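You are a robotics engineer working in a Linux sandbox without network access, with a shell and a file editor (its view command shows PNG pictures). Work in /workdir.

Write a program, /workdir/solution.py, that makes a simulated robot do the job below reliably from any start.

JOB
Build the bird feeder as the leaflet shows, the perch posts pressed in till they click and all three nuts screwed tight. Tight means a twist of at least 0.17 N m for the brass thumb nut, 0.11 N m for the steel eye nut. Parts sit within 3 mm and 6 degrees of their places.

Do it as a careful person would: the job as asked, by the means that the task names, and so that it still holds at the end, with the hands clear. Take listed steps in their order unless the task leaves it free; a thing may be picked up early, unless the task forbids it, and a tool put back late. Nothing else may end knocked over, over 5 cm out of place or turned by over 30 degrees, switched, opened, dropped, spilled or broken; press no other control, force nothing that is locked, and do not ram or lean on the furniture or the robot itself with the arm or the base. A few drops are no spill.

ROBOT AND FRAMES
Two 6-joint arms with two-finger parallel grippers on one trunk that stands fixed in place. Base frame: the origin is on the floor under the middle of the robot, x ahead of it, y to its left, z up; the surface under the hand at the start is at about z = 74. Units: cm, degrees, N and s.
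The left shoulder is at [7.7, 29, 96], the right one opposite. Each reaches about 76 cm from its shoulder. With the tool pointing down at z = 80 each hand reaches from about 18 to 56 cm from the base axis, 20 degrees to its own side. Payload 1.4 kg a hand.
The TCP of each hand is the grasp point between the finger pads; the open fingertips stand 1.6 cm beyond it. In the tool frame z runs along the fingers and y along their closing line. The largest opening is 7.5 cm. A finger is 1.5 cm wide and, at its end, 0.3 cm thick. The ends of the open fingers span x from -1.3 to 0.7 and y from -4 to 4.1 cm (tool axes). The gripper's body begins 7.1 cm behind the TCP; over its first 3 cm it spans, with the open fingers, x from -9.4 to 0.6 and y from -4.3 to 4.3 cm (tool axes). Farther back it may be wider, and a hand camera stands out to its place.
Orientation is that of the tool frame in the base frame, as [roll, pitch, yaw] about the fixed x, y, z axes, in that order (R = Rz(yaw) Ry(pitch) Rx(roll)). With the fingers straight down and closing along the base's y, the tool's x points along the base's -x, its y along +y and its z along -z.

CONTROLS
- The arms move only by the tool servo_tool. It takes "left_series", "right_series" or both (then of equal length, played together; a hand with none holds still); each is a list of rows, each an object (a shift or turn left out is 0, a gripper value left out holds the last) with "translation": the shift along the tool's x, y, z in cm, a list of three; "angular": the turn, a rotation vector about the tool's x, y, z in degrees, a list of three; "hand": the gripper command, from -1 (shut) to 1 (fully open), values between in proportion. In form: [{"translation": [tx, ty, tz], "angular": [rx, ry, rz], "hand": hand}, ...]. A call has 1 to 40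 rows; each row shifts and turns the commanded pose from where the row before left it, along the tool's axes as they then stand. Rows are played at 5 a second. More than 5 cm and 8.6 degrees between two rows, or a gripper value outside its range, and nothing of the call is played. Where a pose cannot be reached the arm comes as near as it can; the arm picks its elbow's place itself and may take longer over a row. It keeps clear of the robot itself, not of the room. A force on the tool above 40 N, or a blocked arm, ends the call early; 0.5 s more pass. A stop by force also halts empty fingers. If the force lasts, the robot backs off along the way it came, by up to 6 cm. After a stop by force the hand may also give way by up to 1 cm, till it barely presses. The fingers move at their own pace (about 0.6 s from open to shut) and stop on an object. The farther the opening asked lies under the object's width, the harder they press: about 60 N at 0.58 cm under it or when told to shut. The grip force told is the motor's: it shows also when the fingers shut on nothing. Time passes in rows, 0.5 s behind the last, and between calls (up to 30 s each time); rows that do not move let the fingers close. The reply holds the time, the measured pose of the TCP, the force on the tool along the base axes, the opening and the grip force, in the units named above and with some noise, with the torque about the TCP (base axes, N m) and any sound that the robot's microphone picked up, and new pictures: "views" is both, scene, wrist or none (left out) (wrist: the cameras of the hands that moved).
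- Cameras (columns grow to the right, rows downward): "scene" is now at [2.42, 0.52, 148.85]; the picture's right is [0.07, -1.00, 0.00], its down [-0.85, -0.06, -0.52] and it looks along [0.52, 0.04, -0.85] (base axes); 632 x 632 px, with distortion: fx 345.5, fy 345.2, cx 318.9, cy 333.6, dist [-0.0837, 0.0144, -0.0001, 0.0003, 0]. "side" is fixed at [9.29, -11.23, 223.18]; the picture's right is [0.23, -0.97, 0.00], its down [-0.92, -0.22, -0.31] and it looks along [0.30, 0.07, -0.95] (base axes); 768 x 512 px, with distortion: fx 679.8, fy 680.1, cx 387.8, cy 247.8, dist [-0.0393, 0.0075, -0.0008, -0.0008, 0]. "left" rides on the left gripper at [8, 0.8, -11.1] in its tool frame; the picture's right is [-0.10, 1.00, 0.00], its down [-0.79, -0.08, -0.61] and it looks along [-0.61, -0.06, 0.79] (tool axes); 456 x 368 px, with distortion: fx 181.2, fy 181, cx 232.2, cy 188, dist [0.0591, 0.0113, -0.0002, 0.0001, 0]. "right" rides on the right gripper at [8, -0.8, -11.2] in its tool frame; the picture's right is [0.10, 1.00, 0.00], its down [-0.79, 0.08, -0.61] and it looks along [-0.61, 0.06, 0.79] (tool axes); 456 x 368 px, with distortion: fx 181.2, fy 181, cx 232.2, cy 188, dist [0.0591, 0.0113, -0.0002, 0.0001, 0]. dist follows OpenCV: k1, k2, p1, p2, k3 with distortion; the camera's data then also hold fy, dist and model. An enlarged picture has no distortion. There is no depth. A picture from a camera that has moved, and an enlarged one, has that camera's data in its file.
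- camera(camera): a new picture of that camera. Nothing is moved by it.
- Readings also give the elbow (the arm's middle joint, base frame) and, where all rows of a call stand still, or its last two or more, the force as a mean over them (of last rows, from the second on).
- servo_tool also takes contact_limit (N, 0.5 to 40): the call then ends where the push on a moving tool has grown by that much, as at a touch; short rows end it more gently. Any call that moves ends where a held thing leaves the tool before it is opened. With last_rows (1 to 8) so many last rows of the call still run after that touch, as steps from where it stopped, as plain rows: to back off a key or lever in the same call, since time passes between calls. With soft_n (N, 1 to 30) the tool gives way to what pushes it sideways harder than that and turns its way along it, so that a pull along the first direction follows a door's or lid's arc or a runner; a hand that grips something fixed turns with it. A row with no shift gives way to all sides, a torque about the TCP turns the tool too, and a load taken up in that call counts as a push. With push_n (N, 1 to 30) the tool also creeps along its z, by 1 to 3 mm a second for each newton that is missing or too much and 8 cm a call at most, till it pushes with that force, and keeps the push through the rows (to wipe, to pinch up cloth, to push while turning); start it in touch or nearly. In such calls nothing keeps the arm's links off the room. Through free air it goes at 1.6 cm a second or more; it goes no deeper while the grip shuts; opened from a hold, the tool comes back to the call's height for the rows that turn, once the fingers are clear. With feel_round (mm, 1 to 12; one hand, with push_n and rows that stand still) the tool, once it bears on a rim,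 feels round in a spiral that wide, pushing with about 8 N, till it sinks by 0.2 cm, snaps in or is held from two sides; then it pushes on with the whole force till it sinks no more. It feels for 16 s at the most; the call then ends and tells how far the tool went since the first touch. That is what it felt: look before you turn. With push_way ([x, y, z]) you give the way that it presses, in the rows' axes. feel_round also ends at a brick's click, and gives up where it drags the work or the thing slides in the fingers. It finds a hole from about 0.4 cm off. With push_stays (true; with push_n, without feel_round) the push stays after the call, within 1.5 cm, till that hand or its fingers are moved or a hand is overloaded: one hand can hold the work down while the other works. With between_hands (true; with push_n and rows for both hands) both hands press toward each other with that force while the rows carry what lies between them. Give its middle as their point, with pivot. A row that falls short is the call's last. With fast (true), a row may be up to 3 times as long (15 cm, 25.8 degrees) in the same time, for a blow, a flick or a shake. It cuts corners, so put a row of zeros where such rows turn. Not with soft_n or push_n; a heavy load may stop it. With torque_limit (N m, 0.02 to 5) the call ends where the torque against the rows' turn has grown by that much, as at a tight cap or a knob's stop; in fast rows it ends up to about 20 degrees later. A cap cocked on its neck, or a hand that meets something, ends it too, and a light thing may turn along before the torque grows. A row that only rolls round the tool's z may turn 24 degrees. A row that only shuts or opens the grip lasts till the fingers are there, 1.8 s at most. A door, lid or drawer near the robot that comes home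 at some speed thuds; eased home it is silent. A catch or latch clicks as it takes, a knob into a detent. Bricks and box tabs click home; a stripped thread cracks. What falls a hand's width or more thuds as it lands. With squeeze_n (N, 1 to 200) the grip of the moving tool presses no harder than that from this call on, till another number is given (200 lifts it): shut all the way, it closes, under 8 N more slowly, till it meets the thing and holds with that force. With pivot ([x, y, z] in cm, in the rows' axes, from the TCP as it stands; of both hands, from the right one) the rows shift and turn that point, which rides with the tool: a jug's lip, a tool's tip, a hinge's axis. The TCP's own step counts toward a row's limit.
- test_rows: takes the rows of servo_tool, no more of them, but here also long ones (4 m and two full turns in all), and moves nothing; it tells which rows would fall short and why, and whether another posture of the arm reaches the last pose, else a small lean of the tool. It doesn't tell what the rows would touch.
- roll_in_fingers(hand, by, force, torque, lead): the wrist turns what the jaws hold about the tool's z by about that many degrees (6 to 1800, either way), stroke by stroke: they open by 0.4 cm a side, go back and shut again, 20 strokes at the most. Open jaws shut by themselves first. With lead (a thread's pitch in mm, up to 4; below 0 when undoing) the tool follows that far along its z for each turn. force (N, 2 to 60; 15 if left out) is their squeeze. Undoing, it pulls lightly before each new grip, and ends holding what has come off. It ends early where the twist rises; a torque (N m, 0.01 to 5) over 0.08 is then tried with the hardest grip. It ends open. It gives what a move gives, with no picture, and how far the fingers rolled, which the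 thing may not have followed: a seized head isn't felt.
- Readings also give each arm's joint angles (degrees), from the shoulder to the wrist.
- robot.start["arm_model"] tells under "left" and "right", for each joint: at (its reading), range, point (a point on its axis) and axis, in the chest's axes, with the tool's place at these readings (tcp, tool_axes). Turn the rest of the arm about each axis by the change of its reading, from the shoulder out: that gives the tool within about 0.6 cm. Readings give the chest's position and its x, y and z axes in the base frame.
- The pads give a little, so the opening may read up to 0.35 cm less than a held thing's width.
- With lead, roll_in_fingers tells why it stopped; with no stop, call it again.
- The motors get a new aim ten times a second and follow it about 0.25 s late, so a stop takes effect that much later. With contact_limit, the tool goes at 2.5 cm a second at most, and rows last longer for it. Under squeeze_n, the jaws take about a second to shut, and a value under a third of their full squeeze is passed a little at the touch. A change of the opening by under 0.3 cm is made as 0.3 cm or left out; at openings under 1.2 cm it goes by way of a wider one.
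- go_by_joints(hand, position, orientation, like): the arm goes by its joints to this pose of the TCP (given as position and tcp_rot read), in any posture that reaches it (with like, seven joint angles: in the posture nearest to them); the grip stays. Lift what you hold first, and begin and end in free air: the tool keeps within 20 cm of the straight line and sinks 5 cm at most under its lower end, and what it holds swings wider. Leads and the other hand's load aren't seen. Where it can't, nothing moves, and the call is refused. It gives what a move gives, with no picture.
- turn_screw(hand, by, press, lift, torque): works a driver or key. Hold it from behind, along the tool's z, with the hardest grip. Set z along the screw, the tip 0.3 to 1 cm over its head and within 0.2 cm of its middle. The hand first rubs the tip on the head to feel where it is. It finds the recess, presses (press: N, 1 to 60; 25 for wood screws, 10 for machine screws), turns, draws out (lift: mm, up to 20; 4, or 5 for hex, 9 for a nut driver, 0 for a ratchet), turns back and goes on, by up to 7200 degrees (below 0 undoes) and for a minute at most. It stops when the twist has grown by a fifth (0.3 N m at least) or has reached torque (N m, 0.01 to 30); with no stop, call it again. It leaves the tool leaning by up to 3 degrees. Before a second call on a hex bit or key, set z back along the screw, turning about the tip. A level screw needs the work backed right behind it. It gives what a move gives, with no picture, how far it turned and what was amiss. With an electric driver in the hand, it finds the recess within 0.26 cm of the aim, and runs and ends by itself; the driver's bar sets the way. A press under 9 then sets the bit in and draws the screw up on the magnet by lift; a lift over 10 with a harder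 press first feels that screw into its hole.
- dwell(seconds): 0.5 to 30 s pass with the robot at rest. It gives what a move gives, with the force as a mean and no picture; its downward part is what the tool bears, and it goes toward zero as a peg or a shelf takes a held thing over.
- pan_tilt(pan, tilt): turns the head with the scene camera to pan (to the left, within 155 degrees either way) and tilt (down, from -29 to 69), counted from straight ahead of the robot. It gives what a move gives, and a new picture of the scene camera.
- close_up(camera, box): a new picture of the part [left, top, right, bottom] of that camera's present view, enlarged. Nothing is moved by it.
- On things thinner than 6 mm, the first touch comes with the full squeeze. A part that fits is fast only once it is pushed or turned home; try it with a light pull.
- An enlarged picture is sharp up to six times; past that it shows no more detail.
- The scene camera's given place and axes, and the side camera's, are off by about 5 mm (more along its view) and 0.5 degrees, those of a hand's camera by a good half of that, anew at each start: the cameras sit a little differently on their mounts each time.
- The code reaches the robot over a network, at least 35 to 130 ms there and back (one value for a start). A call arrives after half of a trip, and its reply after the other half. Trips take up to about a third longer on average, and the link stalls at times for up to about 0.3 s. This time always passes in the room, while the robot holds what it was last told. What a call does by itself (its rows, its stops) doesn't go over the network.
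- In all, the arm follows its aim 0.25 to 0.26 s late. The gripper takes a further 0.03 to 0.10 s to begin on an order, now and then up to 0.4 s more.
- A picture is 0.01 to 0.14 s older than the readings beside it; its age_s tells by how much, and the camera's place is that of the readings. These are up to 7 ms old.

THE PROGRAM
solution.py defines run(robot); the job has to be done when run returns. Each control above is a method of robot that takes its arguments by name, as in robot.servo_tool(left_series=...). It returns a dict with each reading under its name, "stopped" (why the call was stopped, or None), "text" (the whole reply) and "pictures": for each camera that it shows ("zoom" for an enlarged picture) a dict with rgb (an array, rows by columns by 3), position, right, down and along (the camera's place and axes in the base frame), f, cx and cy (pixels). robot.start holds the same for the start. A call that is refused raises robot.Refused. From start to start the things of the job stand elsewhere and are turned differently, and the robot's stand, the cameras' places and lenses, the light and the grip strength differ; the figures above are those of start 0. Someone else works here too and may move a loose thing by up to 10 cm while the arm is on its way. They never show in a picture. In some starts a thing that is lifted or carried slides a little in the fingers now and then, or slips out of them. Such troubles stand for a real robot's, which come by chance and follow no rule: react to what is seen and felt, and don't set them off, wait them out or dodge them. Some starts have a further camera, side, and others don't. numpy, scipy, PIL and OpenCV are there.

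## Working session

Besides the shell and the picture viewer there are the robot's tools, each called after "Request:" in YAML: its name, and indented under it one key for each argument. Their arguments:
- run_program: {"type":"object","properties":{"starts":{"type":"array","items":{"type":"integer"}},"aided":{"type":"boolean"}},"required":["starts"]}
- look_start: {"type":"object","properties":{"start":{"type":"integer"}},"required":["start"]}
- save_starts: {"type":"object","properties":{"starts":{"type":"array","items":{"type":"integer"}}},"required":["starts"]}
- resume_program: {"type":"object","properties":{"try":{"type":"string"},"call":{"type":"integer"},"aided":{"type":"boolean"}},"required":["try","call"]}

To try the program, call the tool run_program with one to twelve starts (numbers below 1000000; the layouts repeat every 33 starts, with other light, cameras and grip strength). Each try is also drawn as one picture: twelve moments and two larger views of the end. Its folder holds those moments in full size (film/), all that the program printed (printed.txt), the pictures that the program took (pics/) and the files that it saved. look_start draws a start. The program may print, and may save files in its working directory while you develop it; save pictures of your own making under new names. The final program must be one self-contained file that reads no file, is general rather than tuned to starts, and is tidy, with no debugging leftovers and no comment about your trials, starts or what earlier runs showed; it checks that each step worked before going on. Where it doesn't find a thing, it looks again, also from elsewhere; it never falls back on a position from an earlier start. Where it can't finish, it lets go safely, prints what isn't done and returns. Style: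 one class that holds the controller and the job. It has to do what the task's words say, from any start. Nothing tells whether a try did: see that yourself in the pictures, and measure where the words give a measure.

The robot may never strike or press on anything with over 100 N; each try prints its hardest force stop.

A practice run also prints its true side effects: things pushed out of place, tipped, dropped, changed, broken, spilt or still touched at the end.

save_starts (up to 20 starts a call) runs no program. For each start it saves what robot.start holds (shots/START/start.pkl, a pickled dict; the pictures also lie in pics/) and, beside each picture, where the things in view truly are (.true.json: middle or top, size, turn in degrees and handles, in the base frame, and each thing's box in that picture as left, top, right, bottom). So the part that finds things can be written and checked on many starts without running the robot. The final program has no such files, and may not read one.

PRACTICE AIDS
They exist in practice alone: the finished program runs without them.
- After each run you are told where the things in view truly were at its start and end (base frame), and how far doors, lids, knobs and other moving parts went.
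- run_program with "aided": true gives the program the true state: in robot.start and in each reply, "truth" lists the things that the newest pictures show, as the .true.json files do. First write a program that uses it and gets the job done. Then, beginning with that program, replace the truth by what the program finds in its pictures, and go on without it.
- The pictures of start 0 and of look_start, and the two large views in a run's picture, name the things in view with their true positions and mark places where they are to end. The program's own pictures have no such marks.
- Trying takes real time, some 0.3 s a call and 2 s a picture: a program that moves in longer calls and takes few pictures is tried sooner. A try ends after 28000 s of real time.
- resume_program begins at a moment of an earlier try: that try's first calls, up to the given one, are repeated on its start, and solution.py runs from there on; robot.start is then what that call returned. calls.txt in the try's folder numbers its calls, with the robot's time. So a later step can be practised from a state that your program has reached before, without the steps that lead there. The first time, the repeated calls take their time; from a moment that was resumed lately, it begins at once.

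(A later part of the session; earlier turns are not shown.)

```bash
cd /workdir; cat src/20_fit.py src/25_find.py src/27_grips.py
```

```text
# ---------------------------------------------------------------- fitting shapes to pictures
# Poses here are those of a thing in the camera's frame; pictures are free of distortion.

NOTHING = np.zeros((0, 14, 4))


def camera_pose(picture):
    u, _, v = np.linalg.svd(np.c_[picture['right'], picture['down'], picture['along']])
    return frame(u @ v, picture['position'])


def pixels(picture, P):
    ray = P[..., :2] / np.maximum(P[..., 2:], 0.5)
    if 'dist' in picture:
        r2 = np.minimum((ray ** 2).sum(-1, keepdims=True), 4)
        ray = ray * (1 + picture['dist'][0] * r2 + picture['dist'][1] * r2 ** 2)
    return ray * picture['f'] + [picture['cx'], picture['cy']]


def hidden(P, solids):
    """Which points have a solid between them and the origin."""
    if not len(solids) or not len(P):
        return np.zeros(len(P), bool)
    S = solids.astype(np.float32)
    rate = (P.astype(np.float32) @ S[..., :3].reshape(-1, 3).T).reshape(len(P), *S.shape[:2])
    rate[np.abs(rate) < 1e-6] = 1e-6
    t = -S[..., 3] / rate
    enter, leave = np.where(rate < 0, t, -np.inf).max(2), np.where(rate > 0, t, np.inf).min(2)
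    return ((enter < leave) & (enter < 1) & (leave > 0)).any(1)


def visible_edges(picture, shape, T, others):
    """Edge points in sight, their normals in the picture, which are on the outline, and their rows."""
    E = shape['edges']
    sight = unit(E[:, :3] - inv(T)[:3, 3])
    across = unit(np.cross(E[:, 3:6], sight))
    P = E[:, :3] + across * E[:, 12:]
    facing = -np.einsum('nfk,nk->nf', E[:, 6:12].reshape(-1, 2, 3), sight)
    round_body = E[:, 12] != 0
    C = apply(T, P)
    uv = pixels(picture, C)
    size = np.array(picture['rgb'].shape[1::-1])
    i = np.flatnonzero((round_body | (facing.max(1) > 0.08)) & (C[:, 2] > 2) & (uv > 3).all(1) & (uv < size - 4).all(1)
                       & (np.abs((E[:, 3:6] * sight).sum(1)) < 0.97))
    i = i[~hidden(C[i], np.concatenate([moved_solids(T, shape['solids'], -shape['shrink']), others]))]
    outward = across[i] * np.sign(E[i, 12:] + ((E[i, 6:9] + E[i, 9:12]) * across[i]).sum(1, keepdims=True))
    along = unit(pixels(picture, apply(T, P[i] + 0.01 * E[i, 3:6])) - uv[i])
    normals = along[:, ::-1] * [-1, 1]
    normals *= np.where((normals * (pixels(picture, apply(T, P[i] + 0.01 * outward)) - uv[i])).sum(1) < 0, -1, 1)[:, None]
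    return P[i], normals, (round_body | (facing.min(1) < 0))[i], i


def pixel_rates(picture, T, P):
    """How the points' pixels move with the six-vector of the pose."""
    C = apply(T, P)
    A = np.zeros((len(P), 2, 3))
    A[:, 0, 0] = A[:, 1, 1] = picture['f'] / C[:, 2]
    A[:, :, 2] = -picture['f'] * C[:, :2] / C[:, 2:] ** 2
    A = A @ T[:3, :3]
    return np.concatenate([A, np.cross(P[:, None], A)], 2)


def tones(picture):
    """Log brightness, red against blue, and green against both."""
    if 'tones' not in picture:
        g = np.log(cv2.GaussianBlur(picture['rgb'].astype(np.float32), (0, 0), 0.7) + 25)
        picture['tones'] = np.dstack([g.mean(2), 1.5 * (g[..., 0] - g[..., 2]), 2 * g[..., 1] - g[..., 0] - g[..., 2]])
    return picture['tones']


def edge_maps(picture, level):
    """Edge strength (0 to 1) for eight directions, in a picture made `level` times smaller."""
    if level not in picture:
        small = cv2.resize(tones(picture), None, fx=1 / level, fy=1 / level, interpolation=cv2.INTER_AREA)
        gx, gy = cv2.Sobel(small, cv2.CV_32F, 1, 0) / 4, cv2.Sobel(small, cv2.CV_32F, 0, 1) / 4
        a, b = (gx * gx - gy * gy).sum(2), 2 * (gx * gy).sum(2)
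        power = [np.maximum(a * float(np.cos(t)) + b * float(np.sin(t)), 0) for t in np.arange(8) * np.pi / 4]
        picture[level] = np.array([cv2.GaussianBlur(e / (e + 0.02), (0, 0), 0.8) for e in power])
    return picture[level]


def rough_poses(picture, shape, T, cov, others, rng):
    """The few best poses within the covariance, by an annealed random search."""
    P, normals = visible_edges(picture, shape, T, others)[:2]
    if len(P) < 8:
        return [T]
    some = rng.permutation(len(P))[:160]
    P, normals = P[some], normals[some]
    J = pixel_rates(picture, T, P)
    H = np.einsum('nai,naj->ij', J, J) / len(P)
    doubt = np.sqrt(np.trace(H @ cov))
    if doubt < 2:
        return [T]
    uv = pixels(picture, apply(T, P))
    way = np.round(np.arctan2(normals[:, 1], normals[:, 0]) * 8 / np.pi).astype(int) % 8
    prior, best, scatter = np.linalg.inv(cov), np.zeros((1, 6)), 1.5 * cov
    for level in [n for n in (8, 4, 2) if n < max(doubt / 3, 2.1)]:
        maps = edge_maps(picture, level)
        for narrow in (1.0, 0.6):
            tried = np.repeat(best, 900 // len(best), 0)
            tried = np.vstack([best, tried + rng.multivariate_normal(np.zeros(6), scatter, len(tried), check_valid='ignore')])
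            at = ((uv.ravel() + tried @ J.reshape(-1, 6).T).reshape(len(tried), -1, 2) + 0.5) / level
            at = np.clip(at, 0, np.array(maps.shape[:0:-1]) - 1).astype(np.int32)
            score = maps[way, at[..., 1], at[..., 0]].mean(1) - 0.004 * ((tried @ prior) * tried).sum(1)
            best = tried[np.argsort(-score)[:30]]
            scatter = np.linalg.inv(prior + H / (level * narrow) ** 2)
    distinct = []
    for d in best:
        if all((d - e) @ H @ (d - e) > 16 for e in distinct):
            distinct.append(d)
    return [T @ step(d) for d in distinct[:3]] + [T]


def sample(image, uv):
    uv = uv.astype(np.float32)
    return cv2.remap(image, uv[..., 0], uv[..., 1], cv2.INTER_LINEAR, borderMode=cv2.BORDER_REPLICATE)


def edge_peaks(picture, uv, normals, reach):
    """Offsets and strengths (0 to 1) of the edges that cross each normal."""
    across = normals[:, None] * np.arange(-reach - 2, reach + 3)[:, None]
    along = normals[:, ::-1] * [-1, 1]
    strip = sum(sample(tones(picture), (uv + along * k)[:, None] + across) for k in (-1.5, 0, 1.5)) / 3
    g = np.linalg.norm(strip[:, 2:] - strip[:, :-2], axis=2)
    a, b, c = g[:, :-2], g[:, 1:-1], g[:, 2:]
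    peak = (b >= a) & (b > c)
    offsets = np.arange(-reach, reach + 1) + np.where(peak, 0.5 * (a - c) / np.minimum(a - 2 * b + c, -1e-6), 0)
    return offsets, np.where(peak, b * b / (b * b + 0.012), 0)


def refine_pose(picture, shape, T, expected, cov, others, widths=(4, 2, 1)):
    """Draws the edges onto the picture's.  Gives the pose, how well it fits, and what the picture
    alone says about it (information matrix and vector)."""
    prior = np.linalg.inv(cov)
    for width in widths:
        P, normals, outline, _ = visible_edges(picture, shape, T, others)
        if len(P) < 8:
            return dict(pose=T, score=0.0, count=len(P))
        C = apply(T, P)
        J = np.einsum('na,nai->ni', normals, pixel_rates(picture, T, P))
        fuzz = max(1.0, 0.02 * picture['f'] / np.median(C[:, 2]))
        width = max(width, fuzz)
        offsets, strength = edge_peaks(picture, pixels(picture, C), normals, int(3 * width + 1))
        d, off = np.zeros(6), delta(expected, T)
        for _ in range(6):
            w = strength * np.exp(-0.5 * ((offsets - (J @ d)[:, None]) / width) ** 2)
            total = w.sum(1)
            aim = (w * offsets).sum(1) / (total + 1e-9)
            weight = min(1, 40 / len(P)) / (0.6 * width) ** 2 * total / (total + 0.25)
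            H, b = (J.T * weight) @ J, J.T @ (weight * aim)
            d = np.linalg.solve(H + prior, b - prior @ off)
        T = T @ step(d)
    off = delta(expected, T)
    return dict(pose=T, score=w.max(1).mean(), count=len(P), info=H, pull=b - H @ d, odd=off @ prior @ off,
                inside=(pixels(picture, C) - (2 + 4 * fuzz) * normals)[outline | ~outline.any()])


def fit_pose(picture, shape, T, cov, others, rng):
    fits = [refine_pose(picture, shape, start, T, cov, others) for start in rough_poses(picture, shape, T, cov, others, rng)]
    return max(fits, key=lambda f: f['score'] - 0.002 * f.get('odd', 0))



# ---------------------------------------------------------------- finding shapes in pictures

def endless(picture):
    """A picture's camera without the picture's borders."""
    return dict(f=picture['f'], rgb=np.broadcast_to(0, (40000, 40000, 3)), cx=20000, cy=20000)


def mosaic(whole, tiles):
    """Pastes enlarged pictures over one that was taken from the same place and shows them all."""
    f = min(tile['f'] for tile in tiles)
    k = f / whole['f']
    size = tuple(int(n * k) for n in whole['rgb'].shape[1::-1])
    joined = dict(rgb=np.zeros(size[::-1] + (3,), np.uint8), f=f, cx=k * whole['cx'], cy=k * whole['cy'], camera=whole['camera'])
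    for t in [whole] + tiles:
        k = f / t['f']
        M = np.array([[k, 0, joined['cx'] - k * t['cx']], [0, k, joined['cy'] - k * t['cy']]])
        cv2.warpAffine(t['rgb'], M, size, joined['rgb'], cv2.INTER_LINEAR, cv2.BORDER_REPLICATE if t is whole else cv2.BORDER_TRANSPARENT)
    return joined


def ground(picture, view, uv, z):
    """Where the rays of some pixels meet a level plane; `view` is the camera's pose."""
    uv = np.asarray(uv, float)
    ray = np.concatenate([(uv - [picture['cx'], picture['cy']]) / picture['f'], np.ones(uv.shape[:-1] + (1,))], -1)
    ray = ray @ view[:3, :3].T
    return view[:3, 3] + ray * (z - view[2, 3]) / np.minimum(ray[..., 2:], -1e-3)


def likeness(relative_tones, colour):
    mean, deviation = np.array(COLOURS[colour], np.float32)
    return np.exp(-0.125 * (((relative_tones - mean) / deviation) ** 2).sum(-1) ** 2)


def standing_out(picture, scale):
    """Where a picture (`scale` pixels to the cm) has sharp edges or is brighter than its surroundings."""
    bright = tones(picture)[..., 0]
    coarse = cv2.resize(bright, None, fx=2 / scale, fy=2 / scale, interpolation=cv2.INTER_AREA)
    round_about = cv2.medianBlur(np.uint8(80 * (coarse - 3)), 21) / np.float32(80) + 3
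    sharp = np.abs(bright - cv2.GaussianBlur(bright, (0, 0), 0.15 * scale)) > 0.07
    found = cv2.medianBlur(np.uint8(sharp | (bright > cv2.resize(round_about, bright.shape[::-1]) + 0.17)), 3)
    return cv2.morphologyEx(found, cv2.MORPH_CLOSE, np.ones((int(0.7 * scale) | 1,) * 2, np.uint8))


def blot(mask, picture, P, value=0, grow=0):
    """Paints the outline of some points (camera frame) into a mask."""
    if (P[:, 2] > 1).any():
        outline = cv2.convexHull(np.clip(pixels(picture, P), -9000, 9000).astype(np.int32))
        cv2.fillConvexPoly(mask, outline, value)
        cv2.polylines(mask, [outline], True, value, 1 + 2 * int(grow))


def patches(mask, join):
    """Area and box (left, top, right, bottom) of a mask's patches, the largest first."""
    joined = cv2.dilate(mask.astype(np.uint8), np.ones((2 * join + 1,) * 2, np.uint8))
    count, labels, stats, _ = cv2.connectedComponentsWithStats(joined)
    areas = np.bincount(labels[mask], minlength=count)
    return [(areas[k], np.r_[stats[k, :2], stats[k, :2] + stats[k, 2:4]]) for k in 1 + np.argsort(-areas[1:])]


def match_shape(picture, view, shape, rest_poses, window, like, free):
    """Tries a shape at all headings and places in a window.  Gives (score, pose in the room), the best first."""
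    middle = ground(picture, view, (window[:2] + window[2:]) / 2, TABLE + apply(rest_poses[0], shape['middle'])[2])
    scale = picture['f'] / apply(inv(view), middle)[2]
    radius = scale * np.linalg.norm(shape['size']) / 2
    level = int(np.clip(2 ** np.round(np.log2(radius ** 0.5 / 2.6)), 1, 8))
    pad = int(1.5 * radius / level) + 3
    low, high = (window[:2] // level).astype(int), (window[2:] // level).astype(int) + 1

    def cut(image, outside):
        image = np.pad(image[max(low[1] - pad, 0):high[1] + pad, max(low[0] - pad, 0):high[0] + pad],
                       [(max(pad - low[1], 0), 2 * pad), (max(pad - low[0], 0), 2 * pad)], constant_values=outside)
        return np.lib.stride_tricks.sliding_window_view(image, (high - low)[::-1])

    def small(image):
        return cv2.resize(image.astype(np.float32), None, fx=1 / level, fy=1 / level, interpolation=cv2.INTER_AREA)

    known = small(free)
    edges = [cut(m * known + 0.25 * (1 - known), 0.25) for m in edge_maps(picture, level)]
    colour = cut(small(like) * known + 0.4 * (1 - known), 0.4)
    centre, found = pixels(picture, apply(inv(view), middle)), []
    for rest in rest_poses:
        upright = np.hypot(*rest[2, :2]) < 0.01
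        span = shape['headings'] if upright else 360
        for yaw in np.linspace(-span / 2, span / 2, int(np.ceil(span * DEG * radius / (2.0 * level))), endpoint=False):
            T = shift(middle[0], middle[1], TABLE) @ turn(2, yaw) @ rest
            P, normals, outline, _ = visible_edges(endless(picture), shape, inv(view) @ T, NOTHING)
            if outline.sum() < 12:
                continue
            some = np.unique(np.linspace(0, len(P) - 1, 110).astype(int))
            at = (pixels(picture, apply(inv(view) @ T, P[some])) - centre) / level + pad
            normals, outline = normals[some], outline[some]
            ways = np.round(np.arctan2(normals[:, 1], normals[:, 0]) * 8 / np.pi).astype(int) % 8
            score = sum(edges[w][v, u] for w, (u, v) in zip(ways, np.clip(np.round(at), 0, 2 * pad).astype(int))) / len(some)
            inside = (at - 1.3 * normals - pad) * np.resize([1, 1, 0.5], len(at))[:, None] + pad
            for points, weight in ((inside, 0.4), (at + 2.5 * normals, -0.2)):
                points = np.clip(np.round(points[outline][::2]), 0, 2 * pad).astype(int)
                score += weight * sum(colour[v, u] for u, v in points) / len(points)
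            best = np.unravel_index(score.argmax(), score.shape)
            place = ground(picture, view, (low + best[::-1] + 0.5) * level - 0.5, middle[2])
            found.append((score[best], shift(*(place - middle)) @ T))
    return sorted(found, key=lambda f: -f[0])


# ---------------------------------------------------------------- grips and places

def along(offsets, z, width, penalty):
    return [((u * s, 0, z), 1, width, penalty * u) for u in offsets for s in ((1, -1) if u else (1,))]


# Where each kind may be pinched: point, closing axis, width, and how much worse that is than the best.
GRIPS = dict(pan=along((0, 2, 3.5, 4.7), 1.45, 3.96, 0.1), wedge=along((0, 2, 3.5, 4.7), 1.35, 3.94, 0.12),
             post=[((0, 0, z), 0, 1.59, 0) for z in (1.75, 2.1)], rail=along((0, 2.5, 5), 0.6, 1.8, 0.15),
             cup=[((0, 0, 2.35), 0, 4.82, 0)], roof=along((0, 2), 5.15, 2.4, 0.4), bar=along((0, 2.5, 4.5), 0.5, 1.98, 0.15),
             end=[((0, 0, 11.3), 0, 1.79, 0)] + [((0, y, 10), 0, 1.79, 0.2) for y in (2.6, -2.6)],
             pane=along((0, 2.5, 4.5), 6.8, 0.3, 0.12), thumb=[((0, 0, 0.95), 0, 2.46, 0)],
             eye=[((0, 0, 3.2), 1, 0.66, 0), ((0, 0, 2.69), 0, 3.22, 0.3)])

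# For each kind: its places on the floor, the height on the part that fingers must stay above there,
# and the heights above the place at which it meets a hole, rod or groove.
PLACES = dict(pan=([shift(0, v, 0.9) for v in (4.9, -4.9)], 0.8, [0.8]), wedge=([shift(0, 0, 0.9)], 0.8, [0.8]),
              post=([shift(u, v, 0.94) for u in (10, -10) for v in (8.2, -8.2)], 0.78, [0.76]),
              rail=([shift(0, v, 3.71) for v in (8.2, -8.2)], 0, [1.28]),
              cup=([shift(u, 0, 0.9) for u in (11.8, -11.8)], 0.8, [0.8]),
              end=([turn(2, a) @ shift(-7.4, 0, 0.9) for a in (0, 180)], 1.4, [16.0, 0.8]),
              pane=([shift(0, v, 3.9) for v in (3.39, -3.39)], 1.4, [8.25]), roof=([shift(0, 0, 9.7)], 4.45, [3.5]),
              bar=([shift(0, 0, 15.2)], 0, [1.7]), thumb=([shift(u, 0, 16.0) for u in (7.4, -7.4)], 0, [0.9]),
              eye=([shift(0, 0, 16.0)], 0, [0.8]))


def alike(name):
    """The turns that leave a thing looking the same."""
    return turn(2, np.arange(0, 360, 15 if kind(name) in ROUND else SHAPES[kind(name)]['headings']))


def grasps(name, planes):
    """Tool poses in a part's frame, each as deep as some planes (normal, height) under the fingers allow;
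    with their widths and costs."""
    found = []
    for point, axis, width, cost in GRIPS[kind(name)]:
        y = np.eye(3)[axis]
        sides = alike(name) if kind(name) in ROUND else turn(2, [0, 180])
        G = (shift(*point) @ sides @ frame(np.c_[np.cross(y, -UP), y, -UP], np.zeros(3)))[:, None] @ turn(1, np.arange(0, 360, 5))
        G = (G @ shift(0.1, 0, 0)).reshape(-1, 4, 4)
        back = np.full(len(G), 0.2)
        for normal, height in planes:
            lowest = (carried(G, FINGER_CORNERS * [1, 0, 1]) @ normal).min(1)
            down = -G[:, :3, 2] @ normal
            level = np.abs(G[:, :3, 1] @ normal) < 0.13
            back = np.where((down > 0.4) & level, np.maximum(back, (height + 0.15 - lowest) / np.maximum(down, 0.1)), 9)
        G[:, :3, 3] -= G[:, :3, 2] * back[:, None]
        found += [(g, width, cost + 0.8 * b) for g, b in zip(G, back) if b < 1.5]
    return [np.array(column) for column in zip(*found)] or [np.zeros((0, 4, 4)), np.zeros(0), np.zeros(0)]


def ground_under(T, height=TABLE):
    """A level plane of the room as (normal, height) in the frame of a thing at T."""
    return T[2, :3], height - T[2, 3]
```

```bash
cd /workdir; cat src/30_class.py src/35_search.py src/37_watch.py
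```

```text
PARK = np.array([-120.0, 0, 125, 50, 90, 0])
AREA = box((16, 92), (-58, 58), (TABLE, TABLE + 8))
THINGS = ['floor', 'leaflet', 'roof', 'end 1', 'rack', 'end 2', 'pane 1', 'pane 2', 'holder', 'rail 1', 'rail 2', 'wedge',
          'cup 1', 'cup 2', 'post 1', 'post 2', 'post 3', 'post 4', 'thumb 1', 'thumb 2', 'pan 1', 'pan 2', 'bar', 'eye']
SQUEEZE = dict(cup=15, post=50, thumb=40, eye=40)
STANDS = dict(end='rack', pane='rack', post='holder')
SLOTS = dict(end=[turn(2, a) @ shift(-10.6, 0, 0.6) for a in (0, 180)], pane=[shift(0, y, 0.6) for y in (2.8, -2.8)],
             post=[shift(x, 0, 0.6) for x in (-6.3, -2.1, 2.1, 6.3)])


class FeederBuilder:
    """The controller of the two arms and the job."""

    def __init__(self, robot):
        self.robot = robot
        self.rng = np.random.default_rng(0)
        self.reply = robot.start
        self.lens = dict(robot.start['pictures'])
        self.reading = {h: self.tool_reading(h) for h in SIDE}
        self.command = dict(self.reading)
        self.angles = {h: joint_angles(h, self.reading[h]) for h in SIDE}
        self.width = {h: self.reply[h + '_width'] for h in SIDE}
        self.mount = {h: inv(self.reading[h]) @ camera_pose(self.lens[h]) for h in SIDE}
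        self.value, self.parent, self.index, self.cov = {}, {}, {}, np.zeros((0, 0))
        self.things, self.table_tone, self.seat = [], {}, {}
        self.start_filter()

    def note(self, *words):
        """A hook for progress reports."""

    # ------------------------------------------------------------ the filter
    # Each entry is a pose relative to its parent (a thing, a hand or the room), except the joints'
    # errors.  A hand's true pose is base * arm(readings + errors) * local, where `local` takes up
    # what the arm's model leaves unexplained near the present posture.

    def start_filter(self):
        self.enter('scene', camera_pose(self.lens['scene']), spread((0.5, 0.5, 0.9), 0.5))
        for h, s in SIDE.items():
            at_shoulder = adjoint(shift(6, 30 * s, 96))
            self.enter(h + ' base', np.eye(4), at_shoulder @ spread(1.5, 0.7) @ at_shoulder.T)
            self.enter(h + ' joints', np.array([0, 0, -1.0, 0, 0, 0, 0, 0, 0.3, 0.6, 0.9, 0]),
                       np.diag([0.7, 0.8, 1.2, 3.5, 2.5, 2.5, 0.01, 0.06, 0.2, 0.4, 0.8, 0.5]) ** 2)
            self.enter(h + ' local', np.eye(4), spread(0.1, 0.15))
            self.enter(h + ' eye', self.mount[h], spread(0.35, 0.3), h)
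            now = self.angles[h]
            self.angles[h] = joint_angles(h, shift(35, 20 * s, 88) @ turn(1, 180))
            tool = self.pose(h)
            self.update(self.rates(h, None)[:3], delta(tool, links(h, self.angles[h])[-1])[:3], 0.7 ** 2 * np.eye(3))
            self.angles[h] = now

    def enter(self, name, value, cov, parent=None):
        """Sets an entry anew, with no tie to the others."""
        if name not in self.index:
            self.index[name] = slice(len(self.cov), len(self.cov) + len(cov))
            self.cov = np.pad(self.cov, (0, len(cov)))
        i = self.index[name]
        self.cov[i, :] = self.cov[:, i] = 0
        self.cov[i, i] = cov
        self.value[name], self.parent[name] = value, parent

    def attach(self, name, parent):
        """From now on a thing moves with this parent."""
        change = np.eye(len(self.cov))
        change[self.index[name]] = self.rates(name, parent)
        self.cov = change @ self.cov @ change.T
        self.value[name], self.parent[name] = inv(self.pose(parent)) @ self.pose(name), parent

    def loosen(self, name, cov):
        self.cov[self.index[name], self.index[name]] += cov

    def joint_errors(self, hand, q):
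        errors = self.value[hand + ' joints']
        return errors[:6] + errors[6:] * joint_loads(hand, links(hand, q))

    def pose(self, name):
        """The true pose of a thing, camera or hand in the room."""
        if name is None:
            return np.eye(4)
        if name in SIDE:
            return self.true_tool(name, self.angles[name])
        return self.pose(self.parent[name]) @ self.value[name]

    def true_tool(self, hand, q):
        return self.value[hand + ' base'] @ links(hand, q + self.joint_errors(hand, q))[-1] @ self.value[hand + ' local']

    def angles_for(self, hand, T):
        """The joint readings at which the tool truly is at T (one pose, or many with the present sag)."""
        q = joint_angles(hand, inv(self.value[hand + ' base']) @ T @ inv(self.value[hand + ' local']))
        rough = q - self.joint_errors(hand, self.angles[hand])
        return q - self.joint_errors(hand, rough) if q.ndim == 1 else rough

    def twists(self, name):
        A = np.zeros((6, len(self.cov)))
        while name is not None and name not in SIDE:
            A[:, self.index[name]] = adjoint(self.pose(name))
            name = self.parent[name]
        if name is not None:
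            q, base = self.angles[name], adjoint(self.value[name + ' base'])
            J = base @ joint_twists(name, links(name, q + self.joint_errors(name, q)))
            A[:, self.index[name + ' base']] = base
            A[:, self.index[name + ' joints']] = np.c_[J, J * joint_loads(name, links(name, q))]
            A[:, self.index[name + ' local']] = adjoint(self.pose(name))
        return A

    def rates(self, name, seen_from):
        """How a thing's pose relative to another changes with the filter's entries."""
        return adjoint(inv(self.pose(name))) @ (self.twists(name) - self.twists(seen_from))

    def doubt(self, name, seen_from):
        A = self.rates(name, seen_from)
        return A @ self.cov @ A.T

    def update(self, A, miss, noise, rounds=1, relinearise=None):
        before, change = dict(self.value), np.zeros(len(self.cov))
        for k in range(rounds):
            if k:
                A, miss = relinearise()
            gain = np.linalg.solve(A @ self.cov @ A.T + noise, A @ self.cov).T
            change = gain @ (miss + A @ change)
            for name, i in self.index.items():
                self.value[name] = before[name] + change[i] if before[name].ndim == 1 else before[name] @ step(change[i])
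        keep = np.eye(len(self.cov)) - gain @ A
        self.cov = keep @ self.cov @ keep.T + gain @ noise @ gain.T

    def measure(self, name, seen_from, T, noise):
        """Tells the filter that a thing's pose relative to another is T."""
        def linearise():
            return self.rates(name, seen_from), delta(inv(self.pose(seen_from)) @ self.pose(name), T)
        A, miss = linearise()
        self.update(A, miss, noise, 3 if np.linalg.norm(miss[3:]) > DEG else 1, linearise)

    def tool_reading(self, hand):
        R = Rotation.from_euler('xyz', self.reply[hand + '_tcp_rot'], degrees=True).as_matrix()
        return frame(R, self.reply[hand + '_position'])

    def arm_is_at(self, hand, reading):
        """Takes in a new reading; the farther the arm went, the less its local error still holds."""
        q = joint_angles(hand, reading)
        if np.isnan(q).any():
            q = np.delete(self.reply[hand + '_joint angles'], 2)
        went = np.linalg.norm(q - self.angles[hand])
        self.reading[hand], self.angles[hand] = reading, q
        if went > 0.3:
            name, keep = hand + ' local', np.exp(-0.01 - went / 120 - (went / 60) ** 2)
            i = self.index[name]
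            self.cov[i, :] *= keep
            self.cov[:, i] *= keep
            self.loosen(name, (1 - keep ** 2) * spread(0.1, 0.15))
            self.value[name] = step(keep * delta(np.eye(4), self.value[name]))

    # ------------------------------------------------------------ looking

    def eye(self, camera):
        return camera if camera == 'scene' else camera + ' eye'

    def shape(self, name):
        return fingers_shape(self.width[name]) if name in SIDE else SHAPES[kind(name)]

    def zoom(self, camera, points, margin=1.0):
        """An enlarged picture of some points of the room, or None if they are out of view."""
        lens = self.lens[camera]
        size = np.array(lens['rgb'].shape[1::-1])
        P = apply(inv(self.pose(self.eye(camera))), points)
        P = P[P[:, 2] > 2]
        if not len(P):
            return None
        uv = pixels(lens, P)
        pad = margin * lens['f'] / P[:, 2].min()
        low, high = np.clip(uv.min(0) - pad, 0, size), np.clip(uv.max(0) + pad, 0, size)
        if (high - low).min() < 4:
            return None
        half = np.maximum((high - low) / 2, size / 12)
        middle = np.clip((low + high) / 2, half, size - half)
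        corners = [int(round(v)) for v in np.r_[middle - half, middle + half]]
        picture = self.robot.close_up(camera=camera, box=corners)['pictures']['zoom']
        picture['camera'] = camera
        if camera in SIDE:
            self.arm_is_at(camera, camera_pose(picture) @ inv(self.mount[camera]))
        return picture

    def screens(self, picture, name):
        """The solids, in the camera's frame, that may hide a thing in a picture."""
        camera = picture['camera']
        view = inv(self.pose(self.eye(camera)))
        size = np.array(picture['rgb'].shape[1::-1])
        solids = [NOTHING]
        for other in self.things:
            if other != name:
                T, shape = view @ self.pose(other), self.shape(other)
                uv = pixels(picture, apply(T, shape['corners']))
                if (uv.max(0) > 0).all() and (uv.min(0) < size).all():
                    solids.append(moved_solids(T, shape['solids'], -0.03))
        for h in SIDE:
            if h != name:
                solids.append(moved_solids(view @ self.pose(h), gripper_solids(self.width[h]), 0.1 if h == camera else 0.5))
            if h != camera:
                solids.append(moved_solids(view, self.arm_solids(h)))
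        return np.concatenate(solids + [moved_solids(view, PLATE_SOLID)])

    def arm_solids(self, hand):
        F = self.true_links(hand)
        return np.concatenate([moved_solids(F[k], S) for k, S in ARM_SOLIDS.items()])

    def true_links(self, hand):
        q = self.angles[hand]
        return [self.value[hand + ' base'] @ F for F in links(hand, q + self.joint_errors(hand, q))[:-1]] + [self.pose(hand)]

    def fit(self, picture, name, T=None, extra=0.0):
        """Fits a thing near where it is expected, or near the pose T; `extra` widens the search."""
        eye, shape = self.eye(picture['camera']), self.shape(name)
        if T is None:
            T, cov = self.pose(name), self.doubt(name, eye)
        else:
            A = adjoint(inv(T)) @ self.twists(eye)
            cov = A @ self.cov @ A.T
        T = inv(self.pose(eye)) @ T
        found = fit_pose(picture, shape, T, 2 * cov + spread(0.03, 0.1) + extra, self.screens(picture, name), self.rng)
        found['moved'] = np.linalg.norm(apply(found['pose'], shape['middle']) - apply(T, shape['middle']))
        found['colour'] = found['part'] = 0.0
        if found['score']:
            found['part'] = found['count'] / len(visible_edges(endless(picture), shape, found['pose'], NOTHING)[0])
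            inside = sample(tones(picture), found['inside'][None])[0] - self.table_tone[picture['camera']]
            found['colour'] = likeness(inside, shape['colour']).mean() if shape['colour'] else 1.0
        return found

    def accept(self, picture, name, found):
        info, pull = found['info'].copy(), found['pull'].copy()
        if kind(name) in ROUND:
            info[5, :] = info[:, 5] = pull[5] = 0
        noise = np.linalg.inv(info + np.linalg.inv(spread(20, 90)))
        self.measure(name, self.eye(picture['camera']), found['pose'] @ step(noise @ pull), noise + spread(0.01, 0.03))

    # ------------------------------------------------------------ moving

    def call(self, tool, **arguments):
        self.reply = getattr(self.robot, tool)(**arguments)
        for h in SIDE:
            if h + '_position' in self.reply:
                self.arm_is_at(h, self.tool_reading(h))
                self.width[h] = self.reply[h + '_width']
        return self.reply

    def play(self, ways, opening=None, **options):
        """Plays commanded poses, a list for each hand; gives why it stopped, or None."""
        count = max(len(way) for way in ways.values())
        for first in range(0, count, 40):
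            series, lines = {}, {}
            for h, way in ways.items():
                lines[h] = [self.command[h]] + (list(way) + [way[-1]] * count)[first:min(first + 40, count)]
                series[h + '_series'] = rows(lines[h][0], lines[h][1:])
                if opening is not None:
                    series[h + '_series'][0]['hand'] = float(np.clip(opening / 3.75 - 1, -1, 1))
            reply = self.call('servo_tool', **series, **options)
            trouble = reply['stopped'] or ('out of reach' in reply['text'] and 'out of reach')
            for h, line in lines.items():
                if not trouble:
                    self.command[h] = line[-1]
                elif 'lies on the row' in reply['text']:
                    self.command[h] = nearest_on(line, self.reading[h])
                else:
                    self.command[h] = self.reading[h]
            if trouble:
                return trouble
        return None

    def joint_way(self, hand, waypoints, length=4.7, angle=8.2):
        """Commanded poses through some sets of joint readings, as few as the rows' limits allow."""
        last, q = self.command[hand], joint_angles(hand, self.command[hand])
        q = self.angles[hand] if np.isnan(q).any() else q
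        dense = []
        for goal in waypoints:
            dense += list(np.linspace(q, goal, 2 + int(3 * np.abs(goal - q).max()))[1:])
            q = goal
        poses, way = links(hand, np.array(dense))[-1], []
        for T, following in zip(poses[:-1], poses[1:]):
            turned = np.arccos(np.clip((np.sum(last[:3, :3] * following[:3, :3]) - 1) / 2, -1, 1)) / DEG
            if np.linalg.norm(following[:3, 3] - last[:3, 3]) > length or turned > angle:
                way.append(T)
                last = T
        return way + [poses[-1]]

    def commanded(self, hand, T):
        return links(hand, self.angles_for(hand, T))[-1]

    def glide(self, hand, T, length=3.0, angle=6.0, **options):
        """Takes the tool straight to the true pose T."""
        return self.play({hand: straight(self.command[hand], self.commanded(hand, T), length, angle)}, **options)


    # ------------------------------------------------------------ finding things

    def learn_table(self, picture):
        """Notes how the table looks to a camera."""
        on_table = np.zeros(picture['rgb'].shape[:2], np.uint8)
        blot(on_table, picture, apply(inv(self.pose(self.eye(picture['camera']))), box((28, 66), (-48, 48), (TABLE,))), 1)
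        seen = tones(picture)[on_table > 0][::7]
        seen = seen[seen[:, 0] > np.percentile(seen[:, 0], 85) - 0.5]
        tone = np.median(seen, 0)
        for _ in range(4):
            tone = np.median(seen[np.argsort(np.abs(seen - tone)[:, 1:].sum(1))[:len(seen) // 2]], 0)
        self.table_tone[picture['camera']] = tone

    def unexplained(self, picture, things):
        """A mask of what the robot and some known things do not hide."""
        view = inv(self.pose(self.eye(picture['camera'])))
        mask = np.ones(picture['rgb'].shape[:2], np.uint8)
        blot(mask, picture, apply(view, PLATE), 0, 4)
        for name in things:
            T = view @ self.pose(name)
            for piece in self.shape(name)['pieces']:
                blot(mask, picture, apply(T, piece), 0, 1 + 0.3 * picture['f'] / max(T[2, 3], 10))
        for h in SIDE:
            F = self.true_links(h)
            bodies = [apply(F[k], corners) for k, corners in ARM_BOXES if h != picture['camera']]
            for s in (1, -1):
                bodies.append(apply(F[6] @ shift(0, s * self.width[h] / 2, 0), FINGER_CORNERS * [1, s, 1]))
            for corners in bodies:
                blot(mask, picture, apply(view, corners), 0, 4)
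        return mask > 0

    def search(self, picture, names, any_way_up=False):
        """Looks in a picture for those of the named things whose place is not known."""
        camera, view = picture['camera'], self.pose(self.eye(picture['camera']))
        relative = tones(picture) - self.table_tone[camera]
        striking = standing_out(picture, picture['f'] / (1.2 * (view[2, 3] - TABLE)))
        in_area = np.zeros(relative.shape[:2], np.uint8)
        blot(in_area, picture, apply(inv(view), AREA), 1)
        likes, matches = {}, {}
        for name in [n for n in names if n not in self.things]:
            shape, colour = self.shape(name), self.shape(name)['colour']
            if colour not in likes:
                likes[colour] = likeness(relative, colour) * (striking if colour in ('steel', 'paper') else 1)
            like, free = likes[colour], self.unexplained(picture, self.things)
            places = [T for T in self.slots(name) if name == 'rack' or
                      sample(like, pixels(picture, apply(inv(view) @ T, shape['edges'][None, :, :3]))).mean() > 0.1]
            if any(self.confirm(name, camera, [T], 0.25, 1.5, 0.4) for T in places) or (kind(name) == 'pane' and not any_way_up):
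                continue
            ways = rests(name)[:None if any_way_up or kind(name) == 'post' else 1]
            if kind(name) == 'end':
                ways[0] = shift(0, 0, SLOTS['end'][0][2, 3]) @ ways[0]
            keys = []
            for area, window in patches(free & (in_area > 0) & (like > 0.4), 3)[:10]:
                scale = picture['f'] / apply(inv(view), ground(picture, view, (window[:2] + window[2:]) / 2, TABLE))[2]
                if area > 0.05 * np.prod(np.sort(shape['size'])[1:]) * scale ** 2:
                    key = (kind(name),) + tuple(window)
                    if key not in matches:
                        matches[key] = match_shape(picture, view, shape, ways, window, like, free)
                    keys += [key] if matches[key] and matches[key][0][0] > 0.45 else []
            for key in sorted(keys, key=lambda key: -matches[key][0][0])[:3]:
                poses, best = [], matches[key][0][0]
                for score, T in matches.pop(key):
                    if score > best - 0.15 and all(self.differ(name, T, other) for other in poses):
                        poses.append(T)
                matches[key] = []
                if self.confirm(name, camera, poses[:4], 0.25 + 0.02 * shape['size'].max(), 4, 0.66 - 0.3 * best):
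                    break

    def differ(self, name, A, B):
        far, turned = apart(A, B)
        return far > 0.8 or turned > 20

    def slots(self, name):
        """Free places in the rack or holder where a thing may stand."""
        if name == 'rack':
            return [self.pose(n) @ inv(SLOTS['end'][0]) for n in self.things if kind(n) == 'end']
        stand = STANDS.get(kind(name))
        places = [self.pose(stand) @ T for T in SLOTS[kind(name)]] if stand in self.things else []
        return [T for T in places if not self.taken(name, T)]

    def taken(self, name, T):
        middle = apply(T, self.shape(name)['middle'])
        return any(np.linalg.norm(apply(self.pose(n), self.shape(n)['middle']) - middle) < 1.5 for n in self.things)

    def settle_in_stands(self):
        """Ties what stands in a slot to its rack or holder."""
        for name in self.things:
            stand = STANDS.get(kind(name))
            if stand in self.things and self.parent[name] is None:
                for slot in SLOTS[kind(name)]:
                    T = self.nearest_alike(name, self.pose(stand) @ slot, self.pose(name))
                    far, turned = apart(T, self.pose(name))
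                    if far < 1.5 and turned < 10:
                        self.loosen(name, spread((0, 0, 0.3), 1))
                        self.attach(name, stand)
                        self.measure(name, stand, inv(self.pose(stand)) @ T, spread((0.15, 0.15, 0.03), 1.5))

    def nearest_alike(self, name, T, near):
        """Of the poses in which a thing looks as it does at T, the one nearest to another."""
        R = T[:3, :3].T @ near[:3, :3]
        yaw = heading((R[0, 0] + R[1, 1], R[1, 0] - R[0, 1]))
        span = self.shape(name)['headings']
        return T @ turn(2, yaw if kind(name) in ROUND else span * round(yaw / span))

    def confirm(self, name, camera, poses, place, yaw, needed):
        """Takes a close look at some poses that a thing may have, and enters the best if it fits."""
        shape = self.shape(name)
        picture = self.zoom(camera, apply(poses[0], shape['corners']), 1.5)
        if picture is None:
            return False
        fits = [self.fit(picture, name, T, level_spread(T, shape['middle'], place, yaw)) for T in poses]
        scores = [f['score'] + 0.15 * (f['colour'] - 0.6) - 0.3 * (1 - f['part']) ** 2 for f in fits]
        best = int(np.argmax(scores))
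        found = fits[best]
        self.note('confirm', name, np.round(scores, 2), 'needs %.2f colour %.2f part %.2f' % (needed, found['colour'], found['part']))
        if scores[best] < max(needed, 0.38) or found['part'] < 0.25 or found['colour'] < 0.15 or self.taken(name, poses[best]):
            return False
        self.enter(name, poses[best], level_spread(poses[best], shape['middle'], 2, 15))
        self.things.append(name)
        self.accept(picture, name, found)
        self.settle_in_stands()
        return True

    def survey(self):
        """One sharp picture of the whole work area from the head."""
        tiles = [self.zoom('scene', box(x, y, (TABLE,))) for x in ((16, 46), (46, 88)) for y in ((-58, -20), (-20, 20), (20, 58))]
        return mosaic(self.zoom('scene', np.vstack([AREA, [[92, 0, 102]]])), tiles)

    # ------------------------------------------------------------ keeping track of things

    def refit(self, picture, name, slack=None):
        """Brings a thing's pose up to date from a picture; `slack` is how far it may have moved unseen.
        True if it was seen, False if it is not there, None if the picture cannot tell."""
        found = self.fit(picture, name)
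        if slack is not None and found['count'] >= 8:
            wider = self.fit(picture, name, extra=slack)
            if wider['score'] > max(found['score'] + 0.04, 0.42):
                self.loosen(name, slack)
                found = wider
        self.note('fit', name, picture, found)
        if found['count'] < 15 or found['part'] < 0.08:
            return None
        if found['score'] < 0.38:
            return False if found['part'] > 0.4 else None
        self.accept(picture, name, found)
        return True

    def slack(self, name):
        """How far a thing may slide unnoticed: on the table, in the fingers, or in its seat."""
        middle = self.shape(name)['middle']
        if self.parent[name] in SIDE:
            A = adjoint(inv(self.value[name]) @ shift(0, 0, 0.5))
            return A @ spread((0.4, 0.03, 0.4), (1, 8, 1)) @ A.T
        if self.parent[name]:
            return spread(0.15, 1.5)
        return level_spread(self.pose(name), middle, 0.6, 40 / self.shape(name)['size'].max())

    def inspect(self, camera, name, also=(), margin=1.2):
        """Takes a close look at a thing, and at some others beside it."""
        picture = self.zoom(camera, apply(self.pose(name), self.shape(name)['corners']), margin)
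        if picture is None:
            return None
        for other in also:
            self.refit(picture, other)
        return self.refit(picture, name, self.slack(name))

    def look_around(self, hand):
        """Fits the larger things that a hand's camera sees, which also tells where the hand is."""
        ahead = apply(self.pose(hand + ' eye'), box((-9, 9), (-8, 3), (10,)))
        picture = self.zoom(hand, ahead, 0)
        view = inv(self.pose(hand + ' eye'))
        if hand not in self.table_tone:
            self.learn_table(picture)
        large = [n for n in self.things if self.shape(n)['size'].max() > 11 and n != 'leaflet' and self.parent[n] in (None, 'rack')]
        for name in sorted(large, key=lambda n: np.linalg.norm((view @ self.pose(n))[:3, 3]) / self.shape(n)['size'].max())[:6]:
            self.refit(picture, name)
        return picture

    def learn_fingers(self, hand):
        """Finds how the hand's camera sits, from the open fingers in its picture."""
        picture = self.zoom(hand, apply(self.pose(hand), box((-3, 1), (-5.5, 5.5), (-3, 1.6))), 0.5)
        return self.refit(picture, hand)
```

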